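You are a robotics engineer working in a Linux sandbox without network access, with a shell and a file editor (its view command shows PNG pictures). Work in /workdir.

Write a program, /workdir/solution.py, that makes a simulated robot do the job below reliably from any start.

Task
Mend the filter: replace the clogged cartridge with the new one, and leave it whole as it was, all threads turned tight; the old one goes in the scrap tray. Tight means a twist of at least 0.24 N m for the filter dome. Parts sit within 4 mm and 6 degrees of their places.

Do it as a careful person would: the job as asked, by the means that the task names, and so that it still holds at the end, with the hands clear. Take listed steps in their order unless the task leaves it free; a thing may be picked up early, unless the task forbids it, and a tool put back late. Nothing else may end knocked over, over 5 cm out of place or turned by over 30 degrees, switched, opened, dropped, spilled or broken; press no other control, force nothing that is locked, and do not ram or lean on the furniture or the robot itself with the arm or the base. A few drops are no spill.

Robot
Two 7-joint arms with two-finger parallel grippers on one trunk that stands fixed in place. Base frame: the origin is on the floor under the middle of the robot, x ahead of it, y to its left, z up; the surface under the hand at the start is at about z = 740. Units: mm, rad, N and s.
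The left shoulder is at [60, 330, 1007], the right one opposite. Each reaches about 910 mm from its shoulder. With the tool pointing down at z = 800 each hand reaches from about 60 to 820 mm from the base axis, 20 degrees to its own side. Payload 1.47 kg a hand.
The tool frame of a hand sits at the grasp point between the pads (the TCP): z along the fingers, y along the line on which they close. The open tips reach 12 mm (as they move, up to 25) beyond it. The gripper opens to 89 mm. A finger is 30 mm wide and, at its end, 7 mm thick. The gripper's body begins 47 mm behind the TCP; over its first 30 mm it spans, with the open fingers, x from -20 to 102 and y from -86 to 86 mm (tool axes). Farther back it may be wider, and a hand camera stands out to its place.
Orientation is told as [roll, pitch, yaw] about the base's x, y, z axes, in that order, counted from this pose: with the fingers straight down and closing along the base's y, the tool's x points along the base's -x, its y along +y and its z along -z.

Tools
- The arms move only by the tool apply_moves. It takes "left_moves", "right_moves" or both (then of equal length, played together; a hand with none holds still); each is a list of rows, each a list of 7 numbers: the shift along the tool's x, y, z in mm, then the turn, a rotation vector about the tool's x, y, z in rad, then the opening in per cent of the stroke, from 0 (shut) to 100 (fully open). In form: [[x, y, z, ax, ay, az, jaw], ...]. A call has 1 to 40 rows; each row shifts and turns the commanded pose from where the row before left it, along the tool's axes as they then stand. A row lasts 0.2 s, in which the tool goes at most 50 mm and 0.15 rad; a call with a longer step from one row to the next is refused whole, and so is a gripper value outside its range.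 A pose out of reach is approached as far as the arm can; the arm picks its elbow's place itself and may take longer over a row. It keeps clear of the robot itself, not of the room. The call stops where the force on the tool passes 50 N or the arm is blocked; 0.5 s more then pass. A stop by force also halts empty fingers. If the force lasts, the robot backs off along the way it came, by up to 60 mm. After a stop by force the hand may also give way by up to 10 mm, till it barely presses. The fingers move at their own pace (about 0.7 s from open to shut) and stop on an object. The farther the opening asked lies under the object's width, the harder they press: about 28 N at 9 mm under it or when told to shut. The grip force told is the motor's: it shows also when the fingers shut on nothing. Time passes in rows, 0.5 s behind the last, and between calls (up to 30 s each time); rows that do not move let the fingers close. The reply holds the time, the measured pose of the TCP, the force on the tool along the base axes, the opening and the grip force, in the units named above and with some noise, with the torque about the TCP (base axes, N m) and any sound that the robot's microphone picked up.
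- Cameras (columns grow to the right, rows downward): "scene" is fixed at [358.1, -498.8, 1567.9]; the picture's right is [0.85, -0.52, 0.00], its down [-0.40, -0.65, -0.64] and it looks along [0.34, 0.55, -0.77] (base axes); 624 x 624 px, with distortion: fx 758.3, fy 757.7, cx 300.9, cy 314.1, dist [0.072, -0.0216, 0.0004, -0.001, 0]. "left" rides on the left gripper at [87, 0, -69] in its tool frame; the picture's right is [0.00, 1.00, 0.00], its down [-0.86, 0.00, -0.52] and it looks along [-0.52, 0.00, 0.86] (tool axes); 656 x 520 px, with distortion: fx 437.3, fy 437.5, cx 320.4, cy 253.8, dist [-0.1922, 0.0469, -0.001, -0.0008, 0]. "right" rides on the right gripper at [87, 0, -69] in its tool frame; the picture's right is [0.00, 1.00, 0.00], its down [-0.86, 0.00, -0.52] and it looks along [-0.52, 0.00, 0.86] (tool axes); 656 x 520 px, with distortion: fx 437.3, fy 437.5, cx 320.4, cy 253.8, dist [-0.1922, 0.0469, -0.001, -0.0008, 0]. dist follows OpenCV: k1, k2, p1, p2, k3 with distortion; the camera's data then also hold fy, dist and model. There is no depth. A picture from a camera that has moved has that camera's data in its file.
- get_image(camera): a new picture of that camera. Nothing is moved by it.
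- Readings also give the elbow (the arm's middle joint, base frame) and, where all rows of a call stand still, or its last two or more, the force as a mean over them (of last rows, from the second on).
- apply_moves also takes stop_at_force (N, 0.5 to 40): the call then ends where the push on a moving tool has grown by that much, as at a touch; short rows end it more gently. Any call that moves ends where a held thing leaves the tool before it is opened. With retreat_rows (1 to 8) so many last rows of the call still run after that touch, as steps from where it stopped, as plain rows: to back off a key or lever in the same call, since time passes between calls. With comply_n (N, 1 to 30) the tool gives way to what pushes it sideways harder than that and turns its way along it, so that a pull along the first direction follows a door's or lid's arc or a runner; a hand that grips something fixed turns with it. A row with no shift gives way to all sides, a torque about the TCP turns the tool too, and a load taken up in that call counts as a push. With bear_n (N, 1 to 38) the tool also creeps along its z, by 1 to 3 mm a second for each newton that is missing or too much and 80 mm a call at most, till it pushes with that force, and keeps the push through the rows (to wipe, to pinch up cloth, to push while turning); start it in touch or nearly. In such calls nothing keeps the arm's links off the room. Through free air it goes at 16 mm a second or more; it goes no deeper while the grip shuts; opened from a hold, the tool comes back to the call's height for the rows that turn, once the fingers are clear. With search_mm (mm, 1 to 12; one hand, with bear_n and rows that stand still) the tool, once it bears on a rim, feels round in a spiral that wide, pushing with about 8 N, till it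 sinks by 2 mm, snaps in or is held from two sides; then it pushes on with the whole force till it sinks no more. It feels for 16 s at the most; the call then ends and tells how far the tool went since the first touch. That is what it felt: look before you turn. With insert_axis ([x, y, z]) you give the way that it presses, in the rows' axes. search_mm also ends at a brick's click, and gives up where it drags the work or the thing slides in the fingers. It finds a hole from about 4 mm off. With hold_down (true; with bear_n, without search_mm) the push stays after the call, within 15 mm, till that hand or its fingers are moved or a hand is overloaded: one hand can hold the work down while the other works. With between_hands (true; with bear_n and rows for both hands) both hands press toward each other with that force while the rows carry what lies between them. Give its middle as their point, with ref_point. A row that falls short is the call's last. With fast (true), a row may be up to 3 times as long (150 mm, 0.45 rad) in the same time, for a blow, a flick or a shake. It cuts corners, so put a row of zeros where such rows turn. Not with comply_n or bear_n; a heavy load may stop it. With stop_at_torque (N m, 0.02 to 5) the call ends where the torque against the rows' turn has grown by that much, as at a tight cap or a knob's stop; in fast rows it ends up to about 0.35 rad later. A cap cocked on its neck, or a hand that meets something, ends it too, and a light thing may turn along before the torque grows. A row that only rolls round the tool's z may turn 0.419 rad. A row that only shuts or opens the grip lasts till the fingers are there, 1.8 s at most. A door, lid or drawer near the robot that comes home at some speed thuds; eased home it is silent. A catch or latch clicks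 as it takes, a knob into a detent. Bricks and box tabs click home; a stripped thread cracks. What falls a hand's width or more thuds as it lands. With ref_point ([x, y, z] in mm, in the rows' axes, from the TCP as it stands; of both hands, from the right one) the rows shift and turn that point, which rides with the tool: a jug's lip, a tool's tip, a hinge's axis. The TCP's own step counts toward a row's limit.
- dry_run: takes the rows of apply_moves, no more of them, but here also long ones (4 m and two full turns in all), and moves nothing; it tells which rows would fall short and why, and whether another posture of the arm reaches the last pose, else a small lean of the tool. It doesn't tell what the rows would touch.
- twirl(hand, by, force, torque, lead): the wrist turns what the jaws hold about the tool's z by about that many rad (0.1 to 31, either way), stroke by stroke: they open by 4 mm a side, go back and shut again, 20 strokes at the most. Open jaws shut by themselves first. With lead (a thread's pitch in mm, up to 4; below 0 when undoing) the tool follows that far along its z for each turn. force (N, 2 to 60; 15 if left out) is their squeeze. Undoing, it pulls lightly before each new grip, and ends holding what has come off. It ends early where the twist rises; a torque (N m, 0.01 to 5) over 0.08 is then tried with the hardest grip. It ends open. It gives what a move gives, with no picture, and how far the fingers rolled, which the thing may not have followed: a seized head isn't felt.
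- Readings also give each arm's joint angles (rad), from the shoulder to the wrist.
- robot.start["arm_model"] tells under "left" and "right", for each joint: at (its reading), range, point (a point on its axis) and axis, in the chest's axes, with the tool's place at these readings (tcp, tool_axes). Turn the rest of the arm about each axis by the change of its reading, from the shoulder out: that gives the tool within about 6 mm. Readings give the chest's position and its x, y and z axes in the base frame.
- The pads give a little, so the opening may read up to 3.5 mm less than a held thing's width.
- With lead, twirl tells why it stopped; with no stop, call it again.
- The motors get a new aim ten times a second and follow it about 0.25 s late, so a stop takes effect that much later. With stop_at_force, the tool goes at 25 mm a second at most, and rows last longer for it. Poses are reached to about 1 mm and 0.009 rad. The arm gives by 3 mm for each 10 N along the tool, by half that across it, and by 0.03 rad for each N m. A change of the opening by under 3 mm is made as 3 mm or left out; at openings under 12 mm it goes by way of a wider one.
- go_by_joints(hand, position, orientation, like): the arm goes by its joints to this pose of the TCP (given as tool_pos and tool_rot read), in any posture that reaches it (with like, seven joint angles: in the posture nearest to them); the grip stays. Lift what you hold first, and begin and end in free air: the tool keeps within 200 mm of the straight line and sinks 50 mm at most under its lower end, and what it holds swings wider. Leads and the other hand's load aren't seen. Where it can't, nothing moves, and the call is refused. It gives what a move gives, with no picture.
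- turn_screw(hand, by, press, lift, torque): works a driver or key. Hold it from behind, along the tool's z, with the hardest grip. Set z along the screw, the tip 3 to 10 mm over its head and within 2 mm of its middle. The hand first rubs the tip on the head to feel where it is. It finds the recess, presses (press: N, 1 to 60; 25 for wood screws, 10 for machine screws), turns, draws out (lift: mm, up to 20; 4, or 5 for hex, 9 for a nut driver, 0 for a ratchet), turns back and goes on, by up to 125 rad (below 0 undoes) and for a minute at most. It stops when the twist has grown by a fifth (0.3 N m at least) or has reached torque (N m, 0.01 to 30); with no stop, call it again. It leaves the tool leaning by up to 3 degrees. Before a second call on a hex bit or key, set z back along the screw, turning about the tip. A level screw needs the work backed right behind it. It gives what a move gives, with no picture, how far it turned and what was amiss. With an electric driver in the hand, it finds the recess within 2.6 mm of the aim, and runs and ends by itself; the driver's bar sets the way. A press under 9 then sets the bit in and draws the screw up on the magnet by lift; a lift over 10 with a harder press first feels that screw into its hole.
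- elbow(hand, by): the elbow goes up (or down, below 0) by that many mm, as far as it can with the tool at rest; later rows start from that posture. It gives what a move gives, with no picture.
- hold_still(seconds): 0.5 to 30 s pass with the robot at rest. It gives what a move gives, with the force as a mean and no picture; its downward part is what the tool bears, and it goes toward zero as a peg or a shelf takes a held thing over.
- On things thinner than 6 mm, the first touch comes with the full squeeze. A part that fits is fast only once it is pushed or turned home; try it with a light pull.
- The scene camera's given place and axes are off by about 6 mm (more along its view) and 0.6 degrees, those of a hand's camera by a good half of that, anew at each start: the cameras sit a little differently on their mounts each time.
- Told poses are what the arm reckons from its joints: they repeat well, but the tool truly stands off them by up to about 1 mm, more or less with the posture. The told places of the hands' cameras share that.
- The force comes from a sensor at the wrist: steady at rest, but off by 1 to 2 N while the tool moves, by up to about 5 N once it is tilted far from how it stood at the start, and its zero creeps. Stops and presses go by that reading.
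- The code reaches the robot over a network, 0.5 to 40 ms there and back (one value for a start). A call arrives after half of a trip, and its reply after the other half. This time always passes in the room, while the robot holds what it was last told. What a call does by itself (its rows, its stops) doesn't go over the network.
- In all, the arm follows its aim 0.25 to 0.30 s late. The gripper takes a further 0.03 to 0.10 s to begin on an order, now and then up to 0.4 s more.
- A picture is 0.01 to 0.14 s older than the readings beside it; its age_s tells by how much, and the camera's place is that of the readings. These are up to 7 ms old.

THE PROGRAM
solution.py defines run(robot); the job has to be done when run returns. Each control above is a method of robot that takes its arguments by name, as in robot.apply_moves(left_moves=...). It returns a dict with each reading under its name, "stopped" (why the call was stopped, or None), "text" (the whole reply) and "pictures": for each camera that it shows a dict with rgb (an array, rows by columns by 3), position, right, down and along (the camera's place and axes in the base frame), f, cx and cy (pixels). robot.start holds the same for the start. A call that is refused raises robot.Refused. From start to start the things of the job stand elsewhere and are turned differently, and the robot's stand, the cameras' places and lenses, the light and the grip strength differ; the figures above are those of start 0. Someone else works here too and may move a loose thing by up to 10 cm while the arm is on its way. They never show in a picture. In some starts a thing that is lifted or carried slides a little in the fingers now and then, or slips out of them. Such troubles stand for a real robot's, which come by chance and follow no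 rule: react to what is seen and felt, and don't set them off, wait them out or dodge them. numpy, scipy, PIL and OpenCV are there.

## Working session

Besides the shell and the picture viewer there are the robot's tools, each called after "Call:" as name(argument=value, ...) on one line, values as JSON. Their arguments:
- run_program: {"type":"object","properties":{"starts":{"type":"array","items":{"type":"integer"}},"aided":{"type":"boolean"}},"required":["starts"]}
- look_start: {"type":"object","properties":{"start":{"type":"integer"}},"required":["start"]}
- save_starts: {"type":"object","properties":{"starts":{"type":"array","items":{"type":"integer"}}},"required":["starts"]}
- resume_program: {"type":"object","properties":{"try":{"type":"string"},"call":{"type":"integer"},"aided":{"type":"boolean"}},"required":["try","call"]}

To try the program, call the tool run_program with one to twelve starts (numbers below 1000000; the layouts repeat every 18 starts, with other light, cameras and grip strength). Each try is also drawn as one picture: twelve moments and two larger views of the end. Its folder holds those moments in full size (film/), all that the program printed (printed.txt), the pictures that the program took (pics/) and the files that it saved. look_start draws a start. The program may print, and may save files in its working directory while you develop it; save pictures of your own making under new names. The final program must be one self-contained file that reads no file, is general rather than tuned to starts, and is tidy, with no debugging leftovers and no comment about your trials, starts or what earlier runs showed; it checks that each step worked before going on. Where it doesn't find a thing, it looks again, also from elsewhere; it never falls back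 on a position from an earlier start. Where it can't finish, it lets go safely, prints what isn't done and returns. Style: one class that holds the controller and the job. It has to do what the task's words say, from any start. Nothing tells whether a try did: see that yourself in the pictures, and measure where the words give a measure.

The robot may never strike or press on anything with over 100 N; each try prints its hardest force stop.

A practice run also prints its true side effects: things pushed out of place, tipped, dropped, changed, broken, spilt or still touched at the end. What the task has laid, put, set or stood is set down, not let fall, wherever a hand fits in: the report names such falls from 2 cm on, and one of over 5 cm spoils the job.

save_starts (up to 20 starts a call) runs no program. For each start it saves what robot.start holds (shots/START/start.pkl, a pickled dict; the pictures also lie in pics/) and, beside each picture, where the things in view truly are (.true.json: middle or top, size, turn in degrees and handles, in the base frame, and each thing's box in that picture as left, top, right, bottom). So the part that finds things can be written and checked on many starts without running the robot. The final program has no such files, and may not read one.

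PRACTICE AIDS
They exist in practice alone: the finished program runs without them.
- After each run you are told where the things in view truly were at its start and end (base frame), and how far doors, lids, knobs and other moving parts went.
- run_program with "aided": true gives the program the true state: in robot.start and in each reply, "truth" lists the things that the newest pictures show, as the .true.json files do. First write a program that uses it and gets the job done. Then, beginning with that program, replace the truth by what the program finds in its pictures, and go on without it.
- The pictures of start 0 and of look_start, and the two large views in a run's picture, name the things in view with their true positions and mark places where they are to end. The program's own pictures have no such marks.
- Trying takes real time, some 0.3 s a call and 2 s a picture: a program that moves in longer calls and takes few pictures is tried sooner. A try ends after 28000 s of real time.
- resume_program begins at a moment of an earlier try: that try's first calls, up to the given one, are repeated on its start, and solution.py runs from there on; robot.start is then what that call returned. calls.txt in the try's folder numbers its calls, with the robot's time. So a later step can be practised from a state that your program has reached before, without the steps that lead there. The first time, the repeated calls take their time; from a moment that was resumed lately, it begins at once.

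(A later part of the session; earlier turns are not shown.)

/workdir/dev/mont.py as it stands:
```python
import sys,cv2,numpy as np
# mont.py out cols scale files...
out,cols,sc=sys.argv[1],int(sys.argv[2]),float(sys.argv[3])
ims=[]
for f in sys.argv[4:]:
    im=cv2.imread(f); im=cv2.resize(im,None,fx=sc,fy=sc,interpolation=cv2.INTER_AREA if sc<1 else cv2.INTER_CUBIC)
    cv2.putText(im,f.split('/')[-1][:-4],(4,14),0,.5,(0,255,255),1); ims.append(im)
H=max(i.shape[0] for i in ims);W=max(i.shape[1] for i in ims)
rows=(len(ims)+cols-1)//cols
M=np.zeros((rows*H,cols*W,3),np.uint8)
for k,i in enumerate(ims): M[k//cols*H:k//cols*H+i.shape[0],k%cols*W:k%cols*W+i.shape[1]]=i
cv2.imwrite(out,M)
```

```bash
cd /workdir && for s in 152 156; do echo == $s; cat runs/048_start$s/printed.txt; ls runs/048_start$s/pics | tr '\n' ' '; echo; done; grep -n "met something" -B40 -A30 dev/job.py | sed -n 1,140p
```

```text
== 152
Trouble: the dome met something on its way in
The dome is on its seat and took a twist of 0.37 N m.
The filter is mended.
000_left.json 000_left.png 000_right.json 000_right.png 000_scene.json 000_scene.png 002_right.json 002_right.png 005_right.json 005_right.png 009_right.json 009_right.png 011_right.json 011_right.png 015_left.json 015_left.png 018_left.json 018_left.png 020_left.json 020_left.png 023_left.json 023_left.png 026_left.json 026_left.png 029_left.json 029_left.png 031_left.json 031_left.png 034_left.json 034_left.png 038_left.json 038_left.png 040_left.json 040_left.png 050_left.json 050_left.png 055_left.json 055_left.png 062_left.json 062_left.png 065_left.json 065_left.png 068_left.json 068_left.png 073_left.json 073_left.png 077_left.json 077_left.png 084_left.json 084_left.png 089_right.json 089_right.png 091_right.json 091_right.png 095_right.json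 095_right.png 099_right.json 099_right.png 106_right.json 106_right.png 110_left.json 110_left.png 112_left.json 112_left.png 119_left.json 119_left.png 122_left.json 122_left.png 132_left.json 132_left.png 136_left.json 136_left.png 138_left.json 138_left.png 145_left.json 145_left.png 149_left.json 149_left.png 162_left.json 162_left.png 165_left.json 165_left.png 167_left.json 167_left.png 173_left.json 173_left.png 176_left.json 176_left.png 186_left.json 186_left.png 192_left.json 192_left.png 196_left.json 196_left.png 198_left.json 198_left.png 200_left.json 200_left.png 202_left.json 202_left.png 205_left.json 205_left.png 207_left.json 207_left.png 213_left.json 213_left.png 216_left.json 216_left.png 226_left.json 226_left.png 228_left.json 228_left.png 230_left.json 230_left.png 265_left.json 265_left.png 
== 156
Trouble: the dome met something on its way in
The dome is on its seat and took a twist of 0.34 N m.
The filter is mended.
000_left.json 000_left.png 000_right.json 000_right.png 000_scene.json 000_scene.png 003_right.json 003_right.png 006_right.json 006_right.png 008_right.json 008_right.png 011_right.json 011_right.png 016_left.json 016_left.png 019_left.json 019_left.png 021_left.json 021_left.png 024_left.json 024_left.png 027_left.json 027_left.png 030_left.json 030_left.png 032_left.json 032_left.png 035_left.json 035_left.png 039_left.json 039_left.png 041_left.json 041_left.png 047_left.json 047_left.png 052_left.json 052_left.png 059_left.json 059_left.png 062_left.json 062_left.png 065_left.json 065_left.png 073_left.json 073_left.png 076_left.json 076_left.png 083_left.json 083_left.png 088_right.json 088_right.png 090_right.json 090_right.png 096_right.json 096_right.png 099_right.json 099_right.png 106_right.json 106_right.png 111_left.json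 111_left.png 113_left.json 113_left.png 117_left.json 117_left.png 120_left.json 120_left.png 130_left.json 130_left.png 135_left.json 135_left.png 137_left.json 137_left.png 142_left.json 142_left.png 146_left.json 146_left.png 160_left.json 160_left.png 163_left.json 163_left.png 165_left.json 165_left.png 171_left.json 171_left.png 174_left.json 174_left.png 185_left.json 185_left.png 192_left.json 192_left.png 194_left.json 194_left.png 196_left.json 196_left.png 198_left.json 198_left.png 200_left.json 200_left.png 203_left.json 203_left.png 206_left.json 206_left.png 211_left.json 211_left.png 214_left.json 214_left.png 222_left.json 222_left.png 224_left.json 224_left.png 226_left.json 226_left.png 261_left.json 261_left.png 
612-        return [part for part in tops if part != "stopper" and not self.done(part)
613-                and tops[part] > tops[name] + 15 and span(middles[part], middles[name]) < 140]
614-
615-    # ---- Handling
616-
617-    def grasps(self, name):
618-        """Ways to take the part: aim, width, and a cost for the regrips that it leads to and for a shallow hold."""
619-        for pose in [self.where[name]] + [upended(name, self.where[name])] * (name in TWINS):
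620-            tilt, heading = tilt_of(pose), np.arctan2(pose[1, 2], pose[0, 2])
621-            if np.sin(tilt) < 0.08:
622-                sides = [(yaw, np.pi * (tilt > 1)) for yaw in self.yaws(pose[:3, 3])]
623-            else:
624-                sides = [(heading + k * np.pi, tilt if k % 2 else -tilt) for k in range(-3, 4)]
625-            for yaw, slant in sides:
626-                for pitch in (-slant, *np.linspace(PITCHES[0], 0.3, 7)):
627-                    angle = slant + pitch
628-                    way = 0 if angle == 0 else 1 if 0.85 < abs(angle) < 1.9 else 2 if 2.3 < angle < 2.9 else None
629-                    if way is None or not PITCHES[0] <= pitch < 0.8:
630-                        continue
631-                    heights, width = GRIPS[name][way]
632-                    rotation = turn(yaw * UP) @ turn([0, pitch, 0]) @ DOWN
633-                    regrips = (way > 0) + (not PITCHES[0] < angle < PITCHES[1])
634-                    for rank, height in enumerate(height for height in heights if fits_in_hand(name, height, angle)):
635-                        aim = aim_of(frame(carry(pose, height * UP), rotation), yaw)
636-                        tips = carry(pose_of(aim), hand_outline(width))[:, 2].min()
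637-                        for floor in (lowest(name, pose) + 2, aim[2] + width / 8)[:1 + (way == 1)]:
638-                            back = max(0, floor - tips) / np.cos(pitch)
639-                            cost = 60 * regrips + 1.5 * back + 8 * rank + 20 * max(0, min(angle, 1.4) - 1.15)
640-                            yield backed(aim, back), width, cost
641-
642-    def reach_for(self, name, aim, width):
643-        """Bring the open fingers round the part, checking on the way that it is still there."""
644-        local = carry(np.linalg.inv(self.where[name]), aim[:3])
645-        things = ["base", name] if self.on_axis(name) else [name]
646-        self.travel(backed(aim, 45))
647-        self.look()
648-        for thing in things:
649-            self.confirm(thing)
650-        self.gaps[self.hand] = min(OPEN, width + (11 if name == "stopper" else 20))
651-        if self.feel_to(self.leaned(np.r_[carry(self.where[name], local), aim[3:]]), force=6, step=8) > 6:
652:            raise RuntimeError(f"the fingers met something on the way to the {name}")
653-        self.look()
654-        for thing in things:
655-            self.sees(thing)
656-        self.trim(np.zeros(3), carry(self.where[name], local))
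657-
658-    def best_grasp(self, name):
659-        """The aim and width of the best grasp that has not just failed, and how deep the hand may clash there."""
660-        grasps = list(self.grasps(name))
661-        if not grasps:
662-            raise RuntimeError(f"the {name} lies so that it can't be gripped")
663-        aims, widths, costs = zip(*grasps)
664-        terrain = self.terrain(without=name)
665-        clashes = [max(0, -self.headroom([aim, backed(aim, 20)], hand_outline(width + 20), terrain).min())
666-                   for aim, width in zip(aims, widths)]
667-        repeats = [sum(np.linalg.norm((aim - other)[:3]) < 8 for other in self.tried) for aim in aims]
668-        best = self.choose(aims, np.add(costs, 4 * np.array(clashes) + 80 * np.array(repeats)))
669-        return aims[best], widths[best], clashes[best]
670-
671-    def grasp(self, name, aim, width):
672-        """Take hold of the part; gives its pose in the tool's frame."""
673-        self.tried.append(aim)
674-        self.reach_for(name, aim, width)
675-        self.set_gap(0)
676-        if abs(self.reading("finger_gap") - width) > 5:
677-            raise RuntimeError(f"the fingers missed the {name}")
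678-        self.update(name, settled(name, self.where[name]))
679-        if name in TWINS and pitch_in(np.linalg.inv(self.tool()) @ self.where[name]) < -0.8:
680-            self.where[name] = upended(name, self.where[name])
681-        grip = np.linalg.inv(self.tool()) @ self.where[name]
682-        axis = unit(grip[:3, 2] * [1, 0, 1])
--
853-            self.chart(views)
854-            if name == "dome":
855-                axis = self.where[name][:3, 3]
856-                self.last_seen["base"] = axis
857-                poses = self.candidates(views, "base", [(0, TABLE, True)], span(GRID, axis) < 6)
858-                pose, score = self.best_of(views, "base", poses)
859-                if score > 0.27:
860-                    self.update("base", pose)
861-        self.low |= span(GRID, self.where["new cartridge"][:3, 3]) < 75
862-        for name in ("old cartridge", "cage", "stopper"):
863-            self.where[name] = frame(np.r_[self.where["dome"][:2, 3], SEATS[name]])
864-        self.surveyed = True
865-
866-    def clear_away(self, name):
867-        if self.fetch(name):
868-            self.park()
869-
870-    def scrap(self, name):
871-        if self.fetch(name, "right"):
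872-            self.bring([carry(self.where["tray"], 4 * UP)], [0])
873-            self.check_grip()
874-            self.confirm("tray")
875-            self.set_down(carry(self.where["tray"], 4 * UP))
876-
877-    def mount(self, name):
878-        """Fetch the part and lower it over each of its rims, trying a little aside where it catches."""
879-        if not self.fetch(name):
880-            return
881-        rims = RIMS[name]
882-        self.bring([carry(self.where[rims[0][0]], rims[0][1] * UP)], [0])
883-        if not (self.check_grip() and self.held_well()):
884-            raise RuntimeError(f"the {name} has moved in the fingers")
885-        if not any([self.sees(thing) for thing in dict.fromkeys(("base", rims[0][0]))]):
886-            raise RuntimeError("the filter is not where it was")
887-        points = [carry(self.where[owner], height * UP) for owner, height in rims]
888-        push, entered = (9, 3.5) if name == "stopper" else (3, 1.8)
889-        for rim, bottom in zip(points, [point[2] + 5 for point in points[1:]] + [SEATS[name] - 4]):
890-            for nudge in NUDGES:
891-                above = rim + np.r_[nudge, 6]
892-                if self.feel_to(self.leaned(self.placing(above, self.aim[5])), force=5, step=6) > 4:
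893:                    raise RuntimeError(f"the {name} met something on its way in")
894-                self.trim(self.grip[:3, 3], above)
895-                self.feel_to(shifted(self.aim, (bottom - above[2]) * UP), push)
896-                if self.foot()[2] < rim[2] - entered:
897-                    break
898-            else:
899-                raise RuntimeError(f"the {name} does not go in")
900-        self.release()
901-        self.pressed = False
902-
903-    def press(self, name):
904-        """Push the stopper home with shut fingers where it sticks in its hole."""
905-        head = carry(self.where[name], height_of(name) * UP)
906-        self.use("left", head)
907-        self.travel(np.r_[head + 60 * UP, 0, 0, self.yaw_at(head)])
908-        self.look()
909-        self.confirm(name)
910-        self.pressed = True
911-        self.set_gap(0)
912-        tips, start = tip_of(0) * UP, self.aim
913-        self.trim(tips, carry(self.where[name], height_of(name) * UP) + 15 * UP)
914-        self.feel_to(shifted(self.aim, -32 * UP), force=12)
915-        self.move(start)
916-        self.set_gap(OPEN)
917-        self.forget(name)
918-        self.check(name)
919-
920-    def twist(self):
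```

```bash
cd /workdir && tail -n 85 runs/048_start152/calls.txt | cut -c1-220
```

```text
149 334.4 s dry_run
150 339.6 s apply_moves
151 339.7 s get_image
152 345.6 s apply_moves
153 346.9 s apply_moves
154 348.1 s apply_moves
155 349.4 s apply_moves
156 350.6 s apply_moves
157 351.8 s apply_moves
158 351.8 s dry_run
159 356.8 s apply_moves
160 356.9 s get_image
161 358.3 s apply_moves
162 361.2 s apply_moves
163 362.7 s apply_moves
164 364.5 s apply_moves
165 365.9 s apply_moves
166 365.9 s get_image
167 368.0 s apply_moves
168 371.2 s apply_moves
169 371.2 s get_image
170 374.4 s apply_moves
171 374.4 s get_image
172 377.7 s apply_moves
173 377.7 s get_image
174 380.1 s apply_moves
175 380.1 s get_image
176 380.4 s dry_run
177 383.4 s apply_moves
178 383.4 s get_image
179 386.1 s apply_moves
180 386.1 s get_image
181 387.6 s apply_moves
182 389.0 s apply_moves
183 390.2 s apply_moves
184 392.3 s apply_moves
185 392.3 s get_image
186 392.6 s dry_run
187 397.8 s apply_moves
188 397.8 s get_image
189 403.8 s apply_moves
190 405.0 s apply_moves
191 406.2 s apply_moves
192 407.4 s apply_moves
193 409.1 s apply_moves
194 410.5 s apply_moves
195 412.3 s apply_moves
196 413.9 s apply_moves
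197 413.9 s get_image
198 422.0 s apply_moves
199 422.1 s get_image
200 424.8 s apply_moves
201 424.9 s get_image
202 426.4 s apply_moves
203 427.6 s apply_moves
204 428.9 s apply_moves
205 430.3 s apply_moves
206 441.6 s apply_moves
207 443.5 s apply_moves
208 450.7 s apply_moves
209 452.1 s apply_moves
210 464.3 s apply_moves
211 466.1 s apply_moves
212 473.3 s apply_moves
213 475.5 s apply_moves
214 484.5 s apply_moves
215 485.9 s apply_moves
216 493.1 s apply_moves
217 494.7 s apply_moves
218 504.7 s apply_moves
219 506.1 s apply_moves
220 512.5 s apply_moves
221 513.9 s apply_moves
222 515.1 s apply_moves
223 516.3 s apply_moves
224 517.5 s apply_moves
225 518.7 s apply_moves
226 519.9 s apply_moves
227 521.1 s apply_moves
228 522.3 s apply_moves
229 523.7 s apply_moves
230 525.5 s apply_moves
231 527.1 s apply_moves
232 527.1 s get_image
233 535.2 s apply_moves
```

```bash
cd /workdir && P=runs/048_start152/pics; python3 dev/mont.py v/a.png 3 0.75 $P/186_left.png $P/192_left.png $P/198_left.png $P/207_left.png $P/216_left.png $P/226_left.png $P/228_left.png $P/230_left.png $P/265_left.png; P=runs/048_start156/pics; python3 dev/mont.py v/b.png 3 0.75 $P/185_left.png $P/192_left.png $P/198_left.png $P/206_left.png $P/214_left.png $P/222_left.png $P/224_left.png $P/226_left.png $P/261_left.png
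```

```text
(no output)
```

View /workdir/v/a.png

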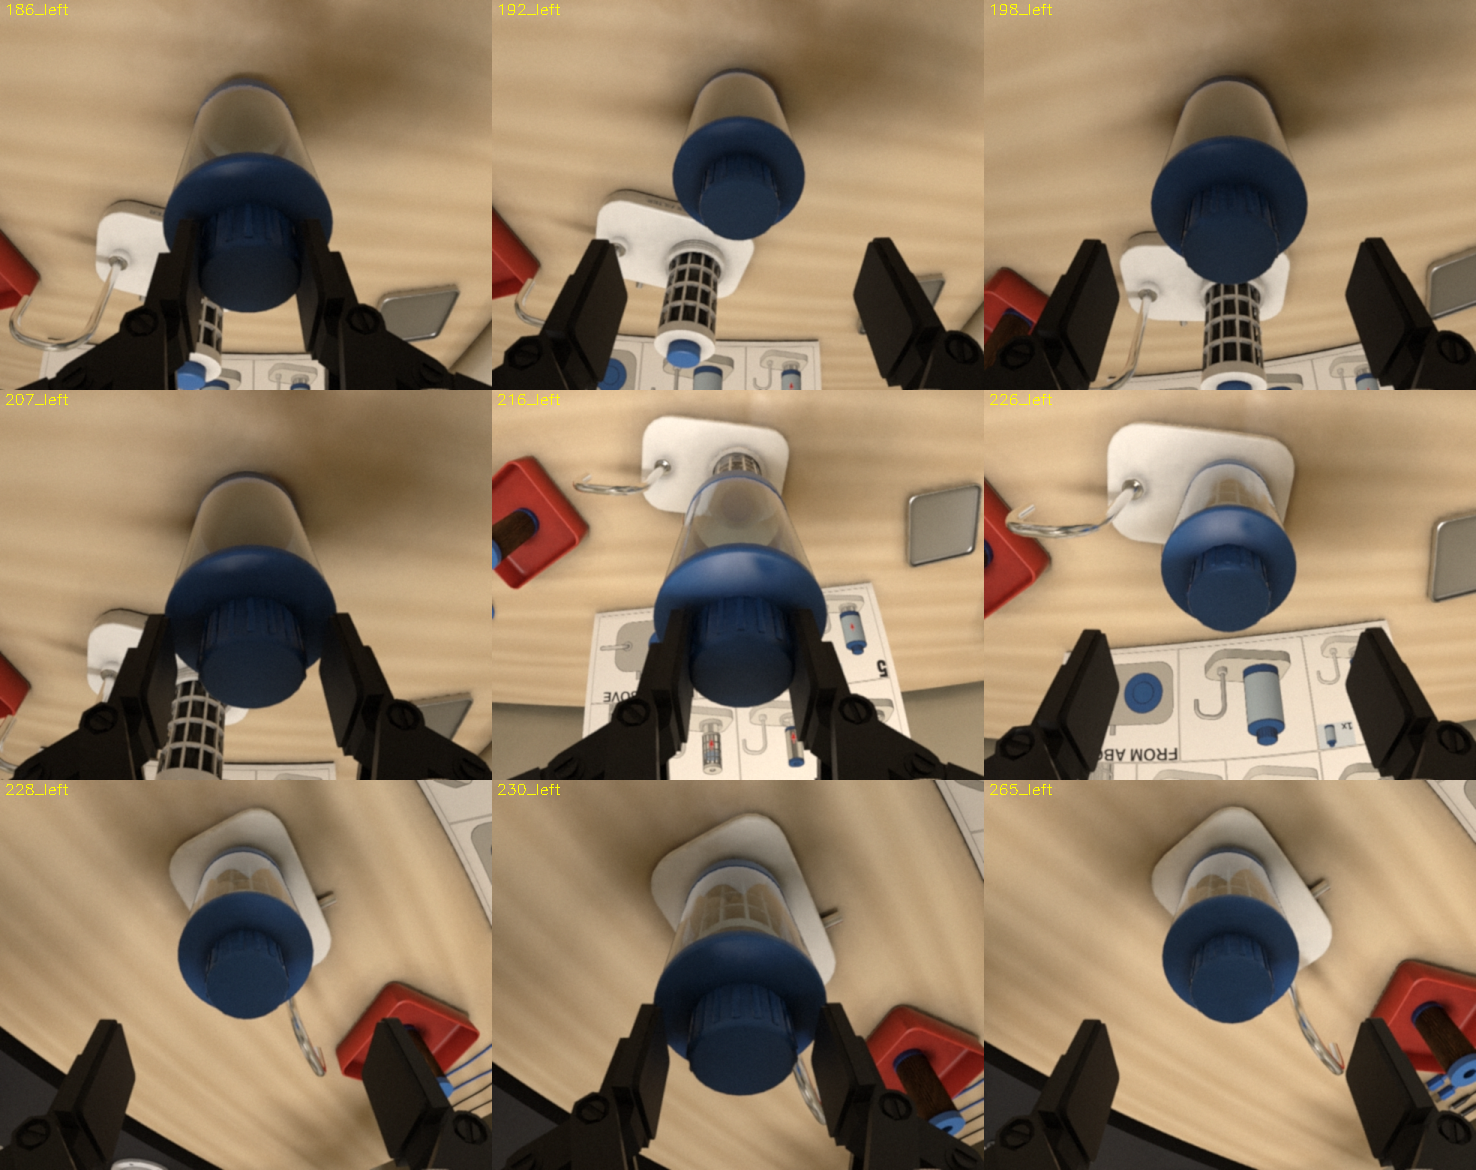

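View /workdir/v/b.png

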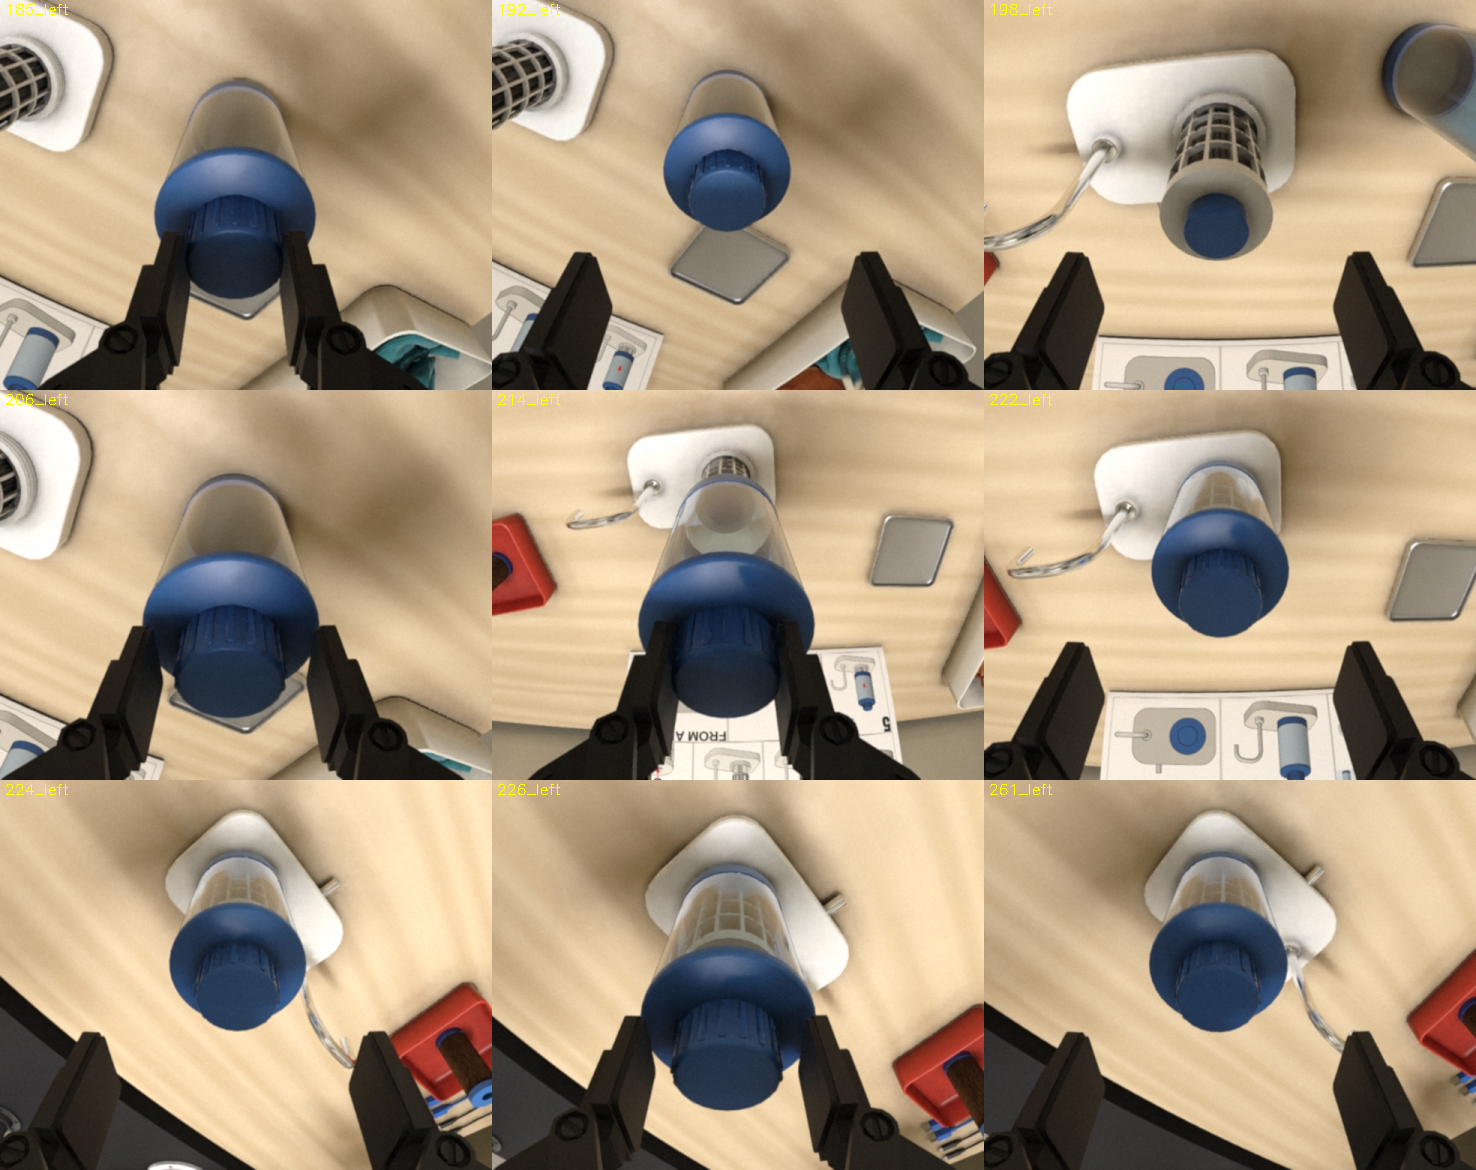

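```bash
cd /workdir && P=runs/048_start152/pics; Q=runs/048_start156/pics; python3 dev/mont.py v/a.png 4 0.6 $P/162_left.png $P/167_left.png $P/173_left.png $P/176_left.png $Q/160_left.png $Q/165_left.png $Q/171_left.png $Q/174_left.png
F=""; for s in 153 154 155 157 158 159 160 161 162 163; do F="$F $(ls runs/048_start$s/pics/*_left.png | tail -n 9 | head -n 1)"; done; echo $F; python3 dev/mont.py v/b.png 4 0.6 $F; grep -n "def feel_to" -A32 dev/job.py; grep -n "def check_grip" -A45 dev/job.py
```

```text
runs/048_start153/pics/173_left.png runs/048_start154/pics/186_left.png runs/048_start155/pics/159_left.png runs/048_start157/pics/187_left.png runs/048_start158/pics/177_left.png runs/048_start159/pics/182_left.png runs/048_start160/pics/156_left.png runs/048_start161/pics/167_left.png runs/048_start162/pics/178_left.png runs/048_start163/pics/161_left.png
237:    def feel_to(self, goal, force=3, step=3):
238-        """Move slowly till the goal or a touch; gives how far short of the goal the hand is."""
239-        self.move(goal, step=step, stop_at_force=force)
240-        return apart(self.aim, goal)
241-
242-    def trim(self, local, point):
243-        """Bring a point of the tool's frame exactly to a point of the room."""
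244-        for _ in range(3):
245-            miss = point - carry(self.tool(), local)
246-            if np.linalg.norm(miss[:2]) < 0.45 and abs(miss[2]) < 1:
247-                break
248-            self.move(shifted(self.aim, 0.8 * miss))
249-
250-    def stretch(self, aim):
251-        return np.linalg.norm(carry(pose_of(aim), WRIST) - self.shoulders[self.hand])
252-
253-    def elbow_out(self):
254-        """Whether the elbow has swung down and out to the side, where it may meet the room."""
255-        shoulder = self.shoulders[self.hand]
256-        axis, elbow = unit(carry(self.tool(), WRIST) - shoulder), self.reading("elbow") - shoulder
257-        across = elbow - (elbow @ axis) * axis
258-        return np.linalg.norm(across) - across @ unit(UP - axis[2] * axis) > 45
259-
260-    def raise_elbow(self):
261-        if self.elbow_out():
262-            self.command("elbow", hand=self.hand, by=200.0)
263-
264-    def leaned(self, aim):
265-        """The aim, leaning toward the shoulder about the held part's foot as far as the arm's reach demands."""
266-        pose = pose_of(aim)
267-        pivot = carry(pose, self.grip[:3, 3]) if self.held else aim[:3]
268-        axis = unit(np.cross(pivot - self.shoulders[self.hand], UP))
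269-        for lean in np.arange(0, 0.6, 0.01):
695:    def check_grip(self):
696-        """Measure the held part's pose in the hand, in case it has slid or turned; gives True if it is seen.
697-
698-        The small stopper is centred better by the fingers than by a picture, so only a large change counts."""
699-        self.look()
700-        name, tool = self.held, self.tool()
701-        if not self.sees(name):
702-            poses = [frame(-slid * UP) @ tool @ frame([0, 0, 0], turn([0, angle, 0])) @ self.grip
703-                     for slid in range(0, 43, 6) for angle in np.arange(-0.9, 0.91, 0.15)]
704-            rough, score = best_fit([self.view], name, poses, self.others(name))
705-            pose = track([self.view], name, rough, self.others(name)) if score else None
706-            if pose is None:
707-                return False
708-            self.update(name, pose)
709-        if name == "cage":
710-            self.check_depth(name)
711-        grip = np.linalg.inv(tool) @ self.where[name]
712-        if name != "stopper" or np.linalg.norm((grip - self.grip)[:3, 3]) > 4.5:
713-            self.grip = grip
714-        return True
715-
716-    def check_depth(self, name):
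717-        """A lattice matches a picture at many heights: take a lower one if the edges agree clearly better there."""
718-        lower = [frame(-drop * UP) @ self.tool() @ self.grip for drop in range(8, 49, 8)]
719-        rivals = [track([self.view], name, pose, self.others(name, pose)) for pose in lower]
720-        fits = [fit([self.view], name, pose, (1, 1, 0.001, 0.001), self.others(name, pose), reaches=(3,))
721-                for pose in (self.where[name], *rivals) if pose is not None]
722-        pose, share = max(fits, key=lambda item: item[1])
723-        if share > fits[0][1] + 0.08:
724-            self.update(name, pose)
725-
726-    def foot(self):
727-        """Where the held part's foot is."""
728-        return carry(self.tool(), self.grip[:3, 3])
729-
730-    def held_well(self):
731-        """Whether the part hangs straight and deep enough in the fingers to be put in its place."""
732-        if self.held == "stopper":
733-            return can_stand(self.grip)
734-        return abs(pitch_in(self.grip)) < 0.25 and self.grip[2, 3] < height_of(self.held) + 14
735-
736-    def note_drop(self):
737-        """Forget the part that fell. If it was the cage, the fingers may have caught the stopper in it."""
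738-        caught = "stopper" in self.riders(self.held) and abs(self.reading("finger_gap") - 27) < 4
739-        self.update(self.held, self.tool() @ self.grip)
740-        self.forget(self.held)
```

View /workdir/v/a.png

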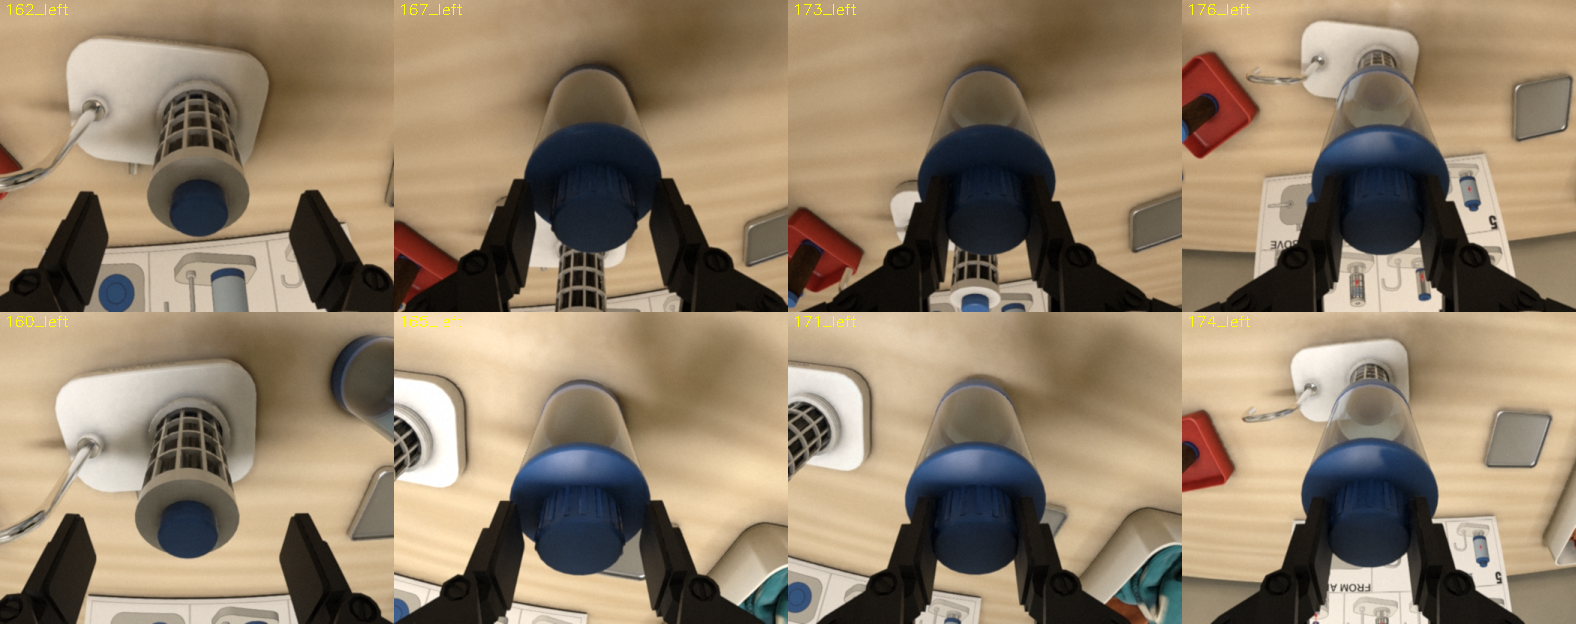

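View /workdir/v/b.png

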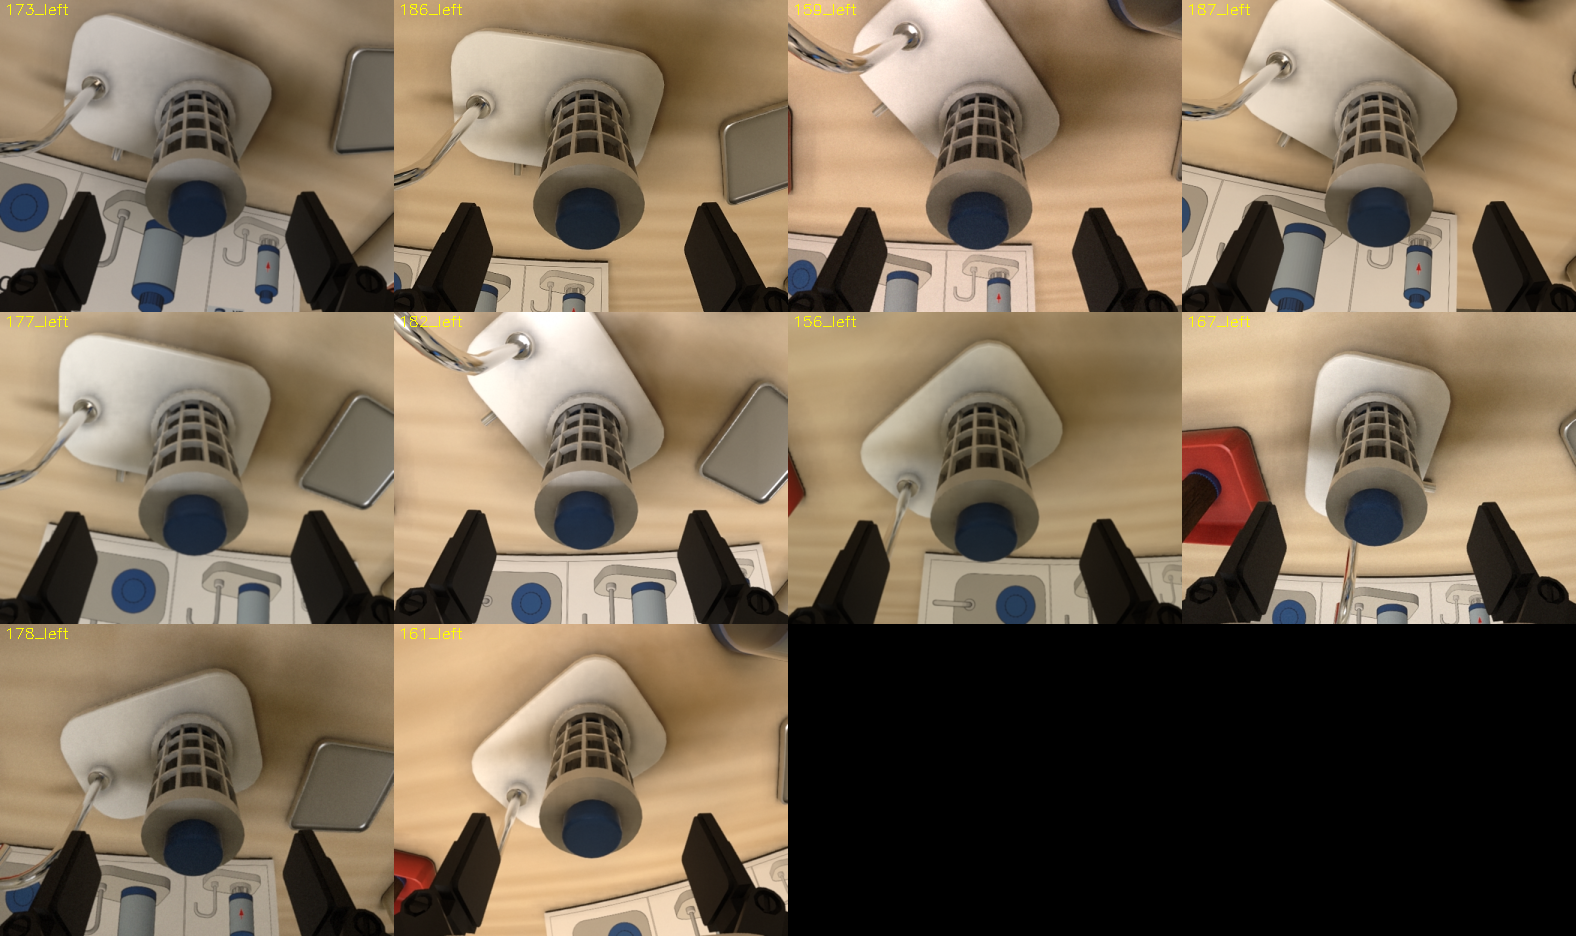

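```bash
cd /workdir && sed -n 135,162p runs/048_start152/calls.txt | cut -c1-200; echo; sed -n 132,158p runs/048_start156/calls.txt | cut -c1-200; grep -n "^RIMS\|^NUDGES\|^SEATS" -A6 dev/job.py dev/vis.py | head -50; cat runs/048_start152/pics/176_left.json | head -c 600
```

```text
135 318.4 s apply_moves
136 320.0 s apply_moves
137 321.4 s apply_moves
138 321.4 s get_image
139 321.9 s dry_run
140 325.2 s apply_moves
141 325.2 s get_image
142 327.8 s apply_moves
143 327.9 s get_image
144 329.3 s apply_moves
145 330.9 s apply_moves
146 332.1 s apply_moves
147 334.1 s apply_moves
148 334.1 s get_image
149 334.4 s dry_run
150 339.6 s apply_moves
151 339.7 s get_image
152 345.6 s apply_moves
153 346.9 s apply_moves
154 348.1 s apply_moves
155 349.4 s apply_moves
156 350.6 s apply_moves
157 351.8 s apply_moves
158 351.8 s dry_run
159 356.8 s apply_moves
160 356.9 s get_image
161 358.3 s apply_moves
162 361.2 s apply_moves

132 307.7 s apply_moves
133 309.1 s apply_moves
134 310.7 s apply_moves
135 312.0 s apply_moves
136 312.0 s get_image
137 312.7 s dry_run
138 315.9 s apply_moves
139 315.9 s get_image
140 318.8 s apply_moves
141 318.8 s get_image
142 320.2 s apply_moves
143 321.8 s apply_moves
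144 322.9 s apply_moves
145 324.9 s apply_moves
146 324.9 s get_image
147 325.2 s dry_run
148 330.6 s apply_moves
149 330.6 s get_image
150 336.3 s apply_moves
151 337.5 s apply_moves
152 338.7 s apply_moves
153 339.8 s apply_moves
154 341.1 s apply_moves
155 342.1 s apply_moves
156 343.3 s apply_moves
157 343.3 s dry_run
158 349.5 s apply_moves
dev/job.py:12:SEATS = {"old cartridge": TABLE + 24, "new cartridge": TABLE + 24, "cage": TABLE + 26, "stopper": TABLE + 111,
dev/job.py-13-         "dome": TABLE + 24}
dev/job.py-14-THREAD_START, THREAD_PITCH, TWIST = TABLE + 34, 4.0, 0.34
dev/job.py-15-HELIX = np.array([0, 0, THREAD_PITCH / (2 * np.pi), 0, 0, 1])
dev/job.py-16-# The rims that a part's foot must pass on its way in: the thing that has the rim, and its height on that thing.
dev/job.py:17:RIMS = {"new cartridge": [("base", 46.5)], "cage": [("new cartridge", 100.2), ("base", 37.4)],
dev/job.py-18-        "stopper": [("cage", 98.2)], "dome": [("base", 37.4)]}
dev/job.py-19-COVERS = {"old cartridge": ("cage", "dome"), "new cartridge": ("cage", "dome"), "cage": ("dome",), "stopper": ("dome",)}
dev/job.py-20-# The TCP's heights on the part's axis and the part's width there: taken from its top, its side and its foot.
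dev/job.py-21-KNOB_HEIGHT, KNOB_WIDTH = 157.6, 37.6
dev/job.py-22-CARTRIDGE_GRIPS = [([78], 41), ([82, 55], 41), ([], 41)]
dev/job.py-23-GRIPS = {"dome": [([KNOB_HEIGHT], KNOB_WIDTH), ([108, 75, 35], 71), ([8], 71.6)],
--
dev/job.py:29:NUDGES = [np.zeros(2)] + [radius * np.array([np.cos(angle), np.sin(angle)])
dev/job.py-30-                          for radius in (1.2, 2.4) for angle in np.array([0, 3, 1, 4, 2, 5]) * np.pi / 3 + radius]
dev/job.py-31-
dev/job.py-32-
dev/job.py-33-def swing_to(axis):
dev/job.py-34-    """The rotation vector that takes the vertical to this axis."""
dev/job.py-35-    return unit(np.cross(UP, axis)) * np.arccos(np.clip(axis[2], -1, 1))
{"position": [500.6, 3.0, 1133.9], "right": [0.0659, 0.9978, -0.0072], "down": [0.8509, -0.0525, 0.5228], "along": [0.5213, -0.0406, -0.8524], "f": 437.3, "cx": 320.4, "cy": 253.8, "fy": 437.5, "dist": [-0.1922, 0.0469, -0.001, -0.0008, 0], "model": "radial", "age_s": 0.091}
```

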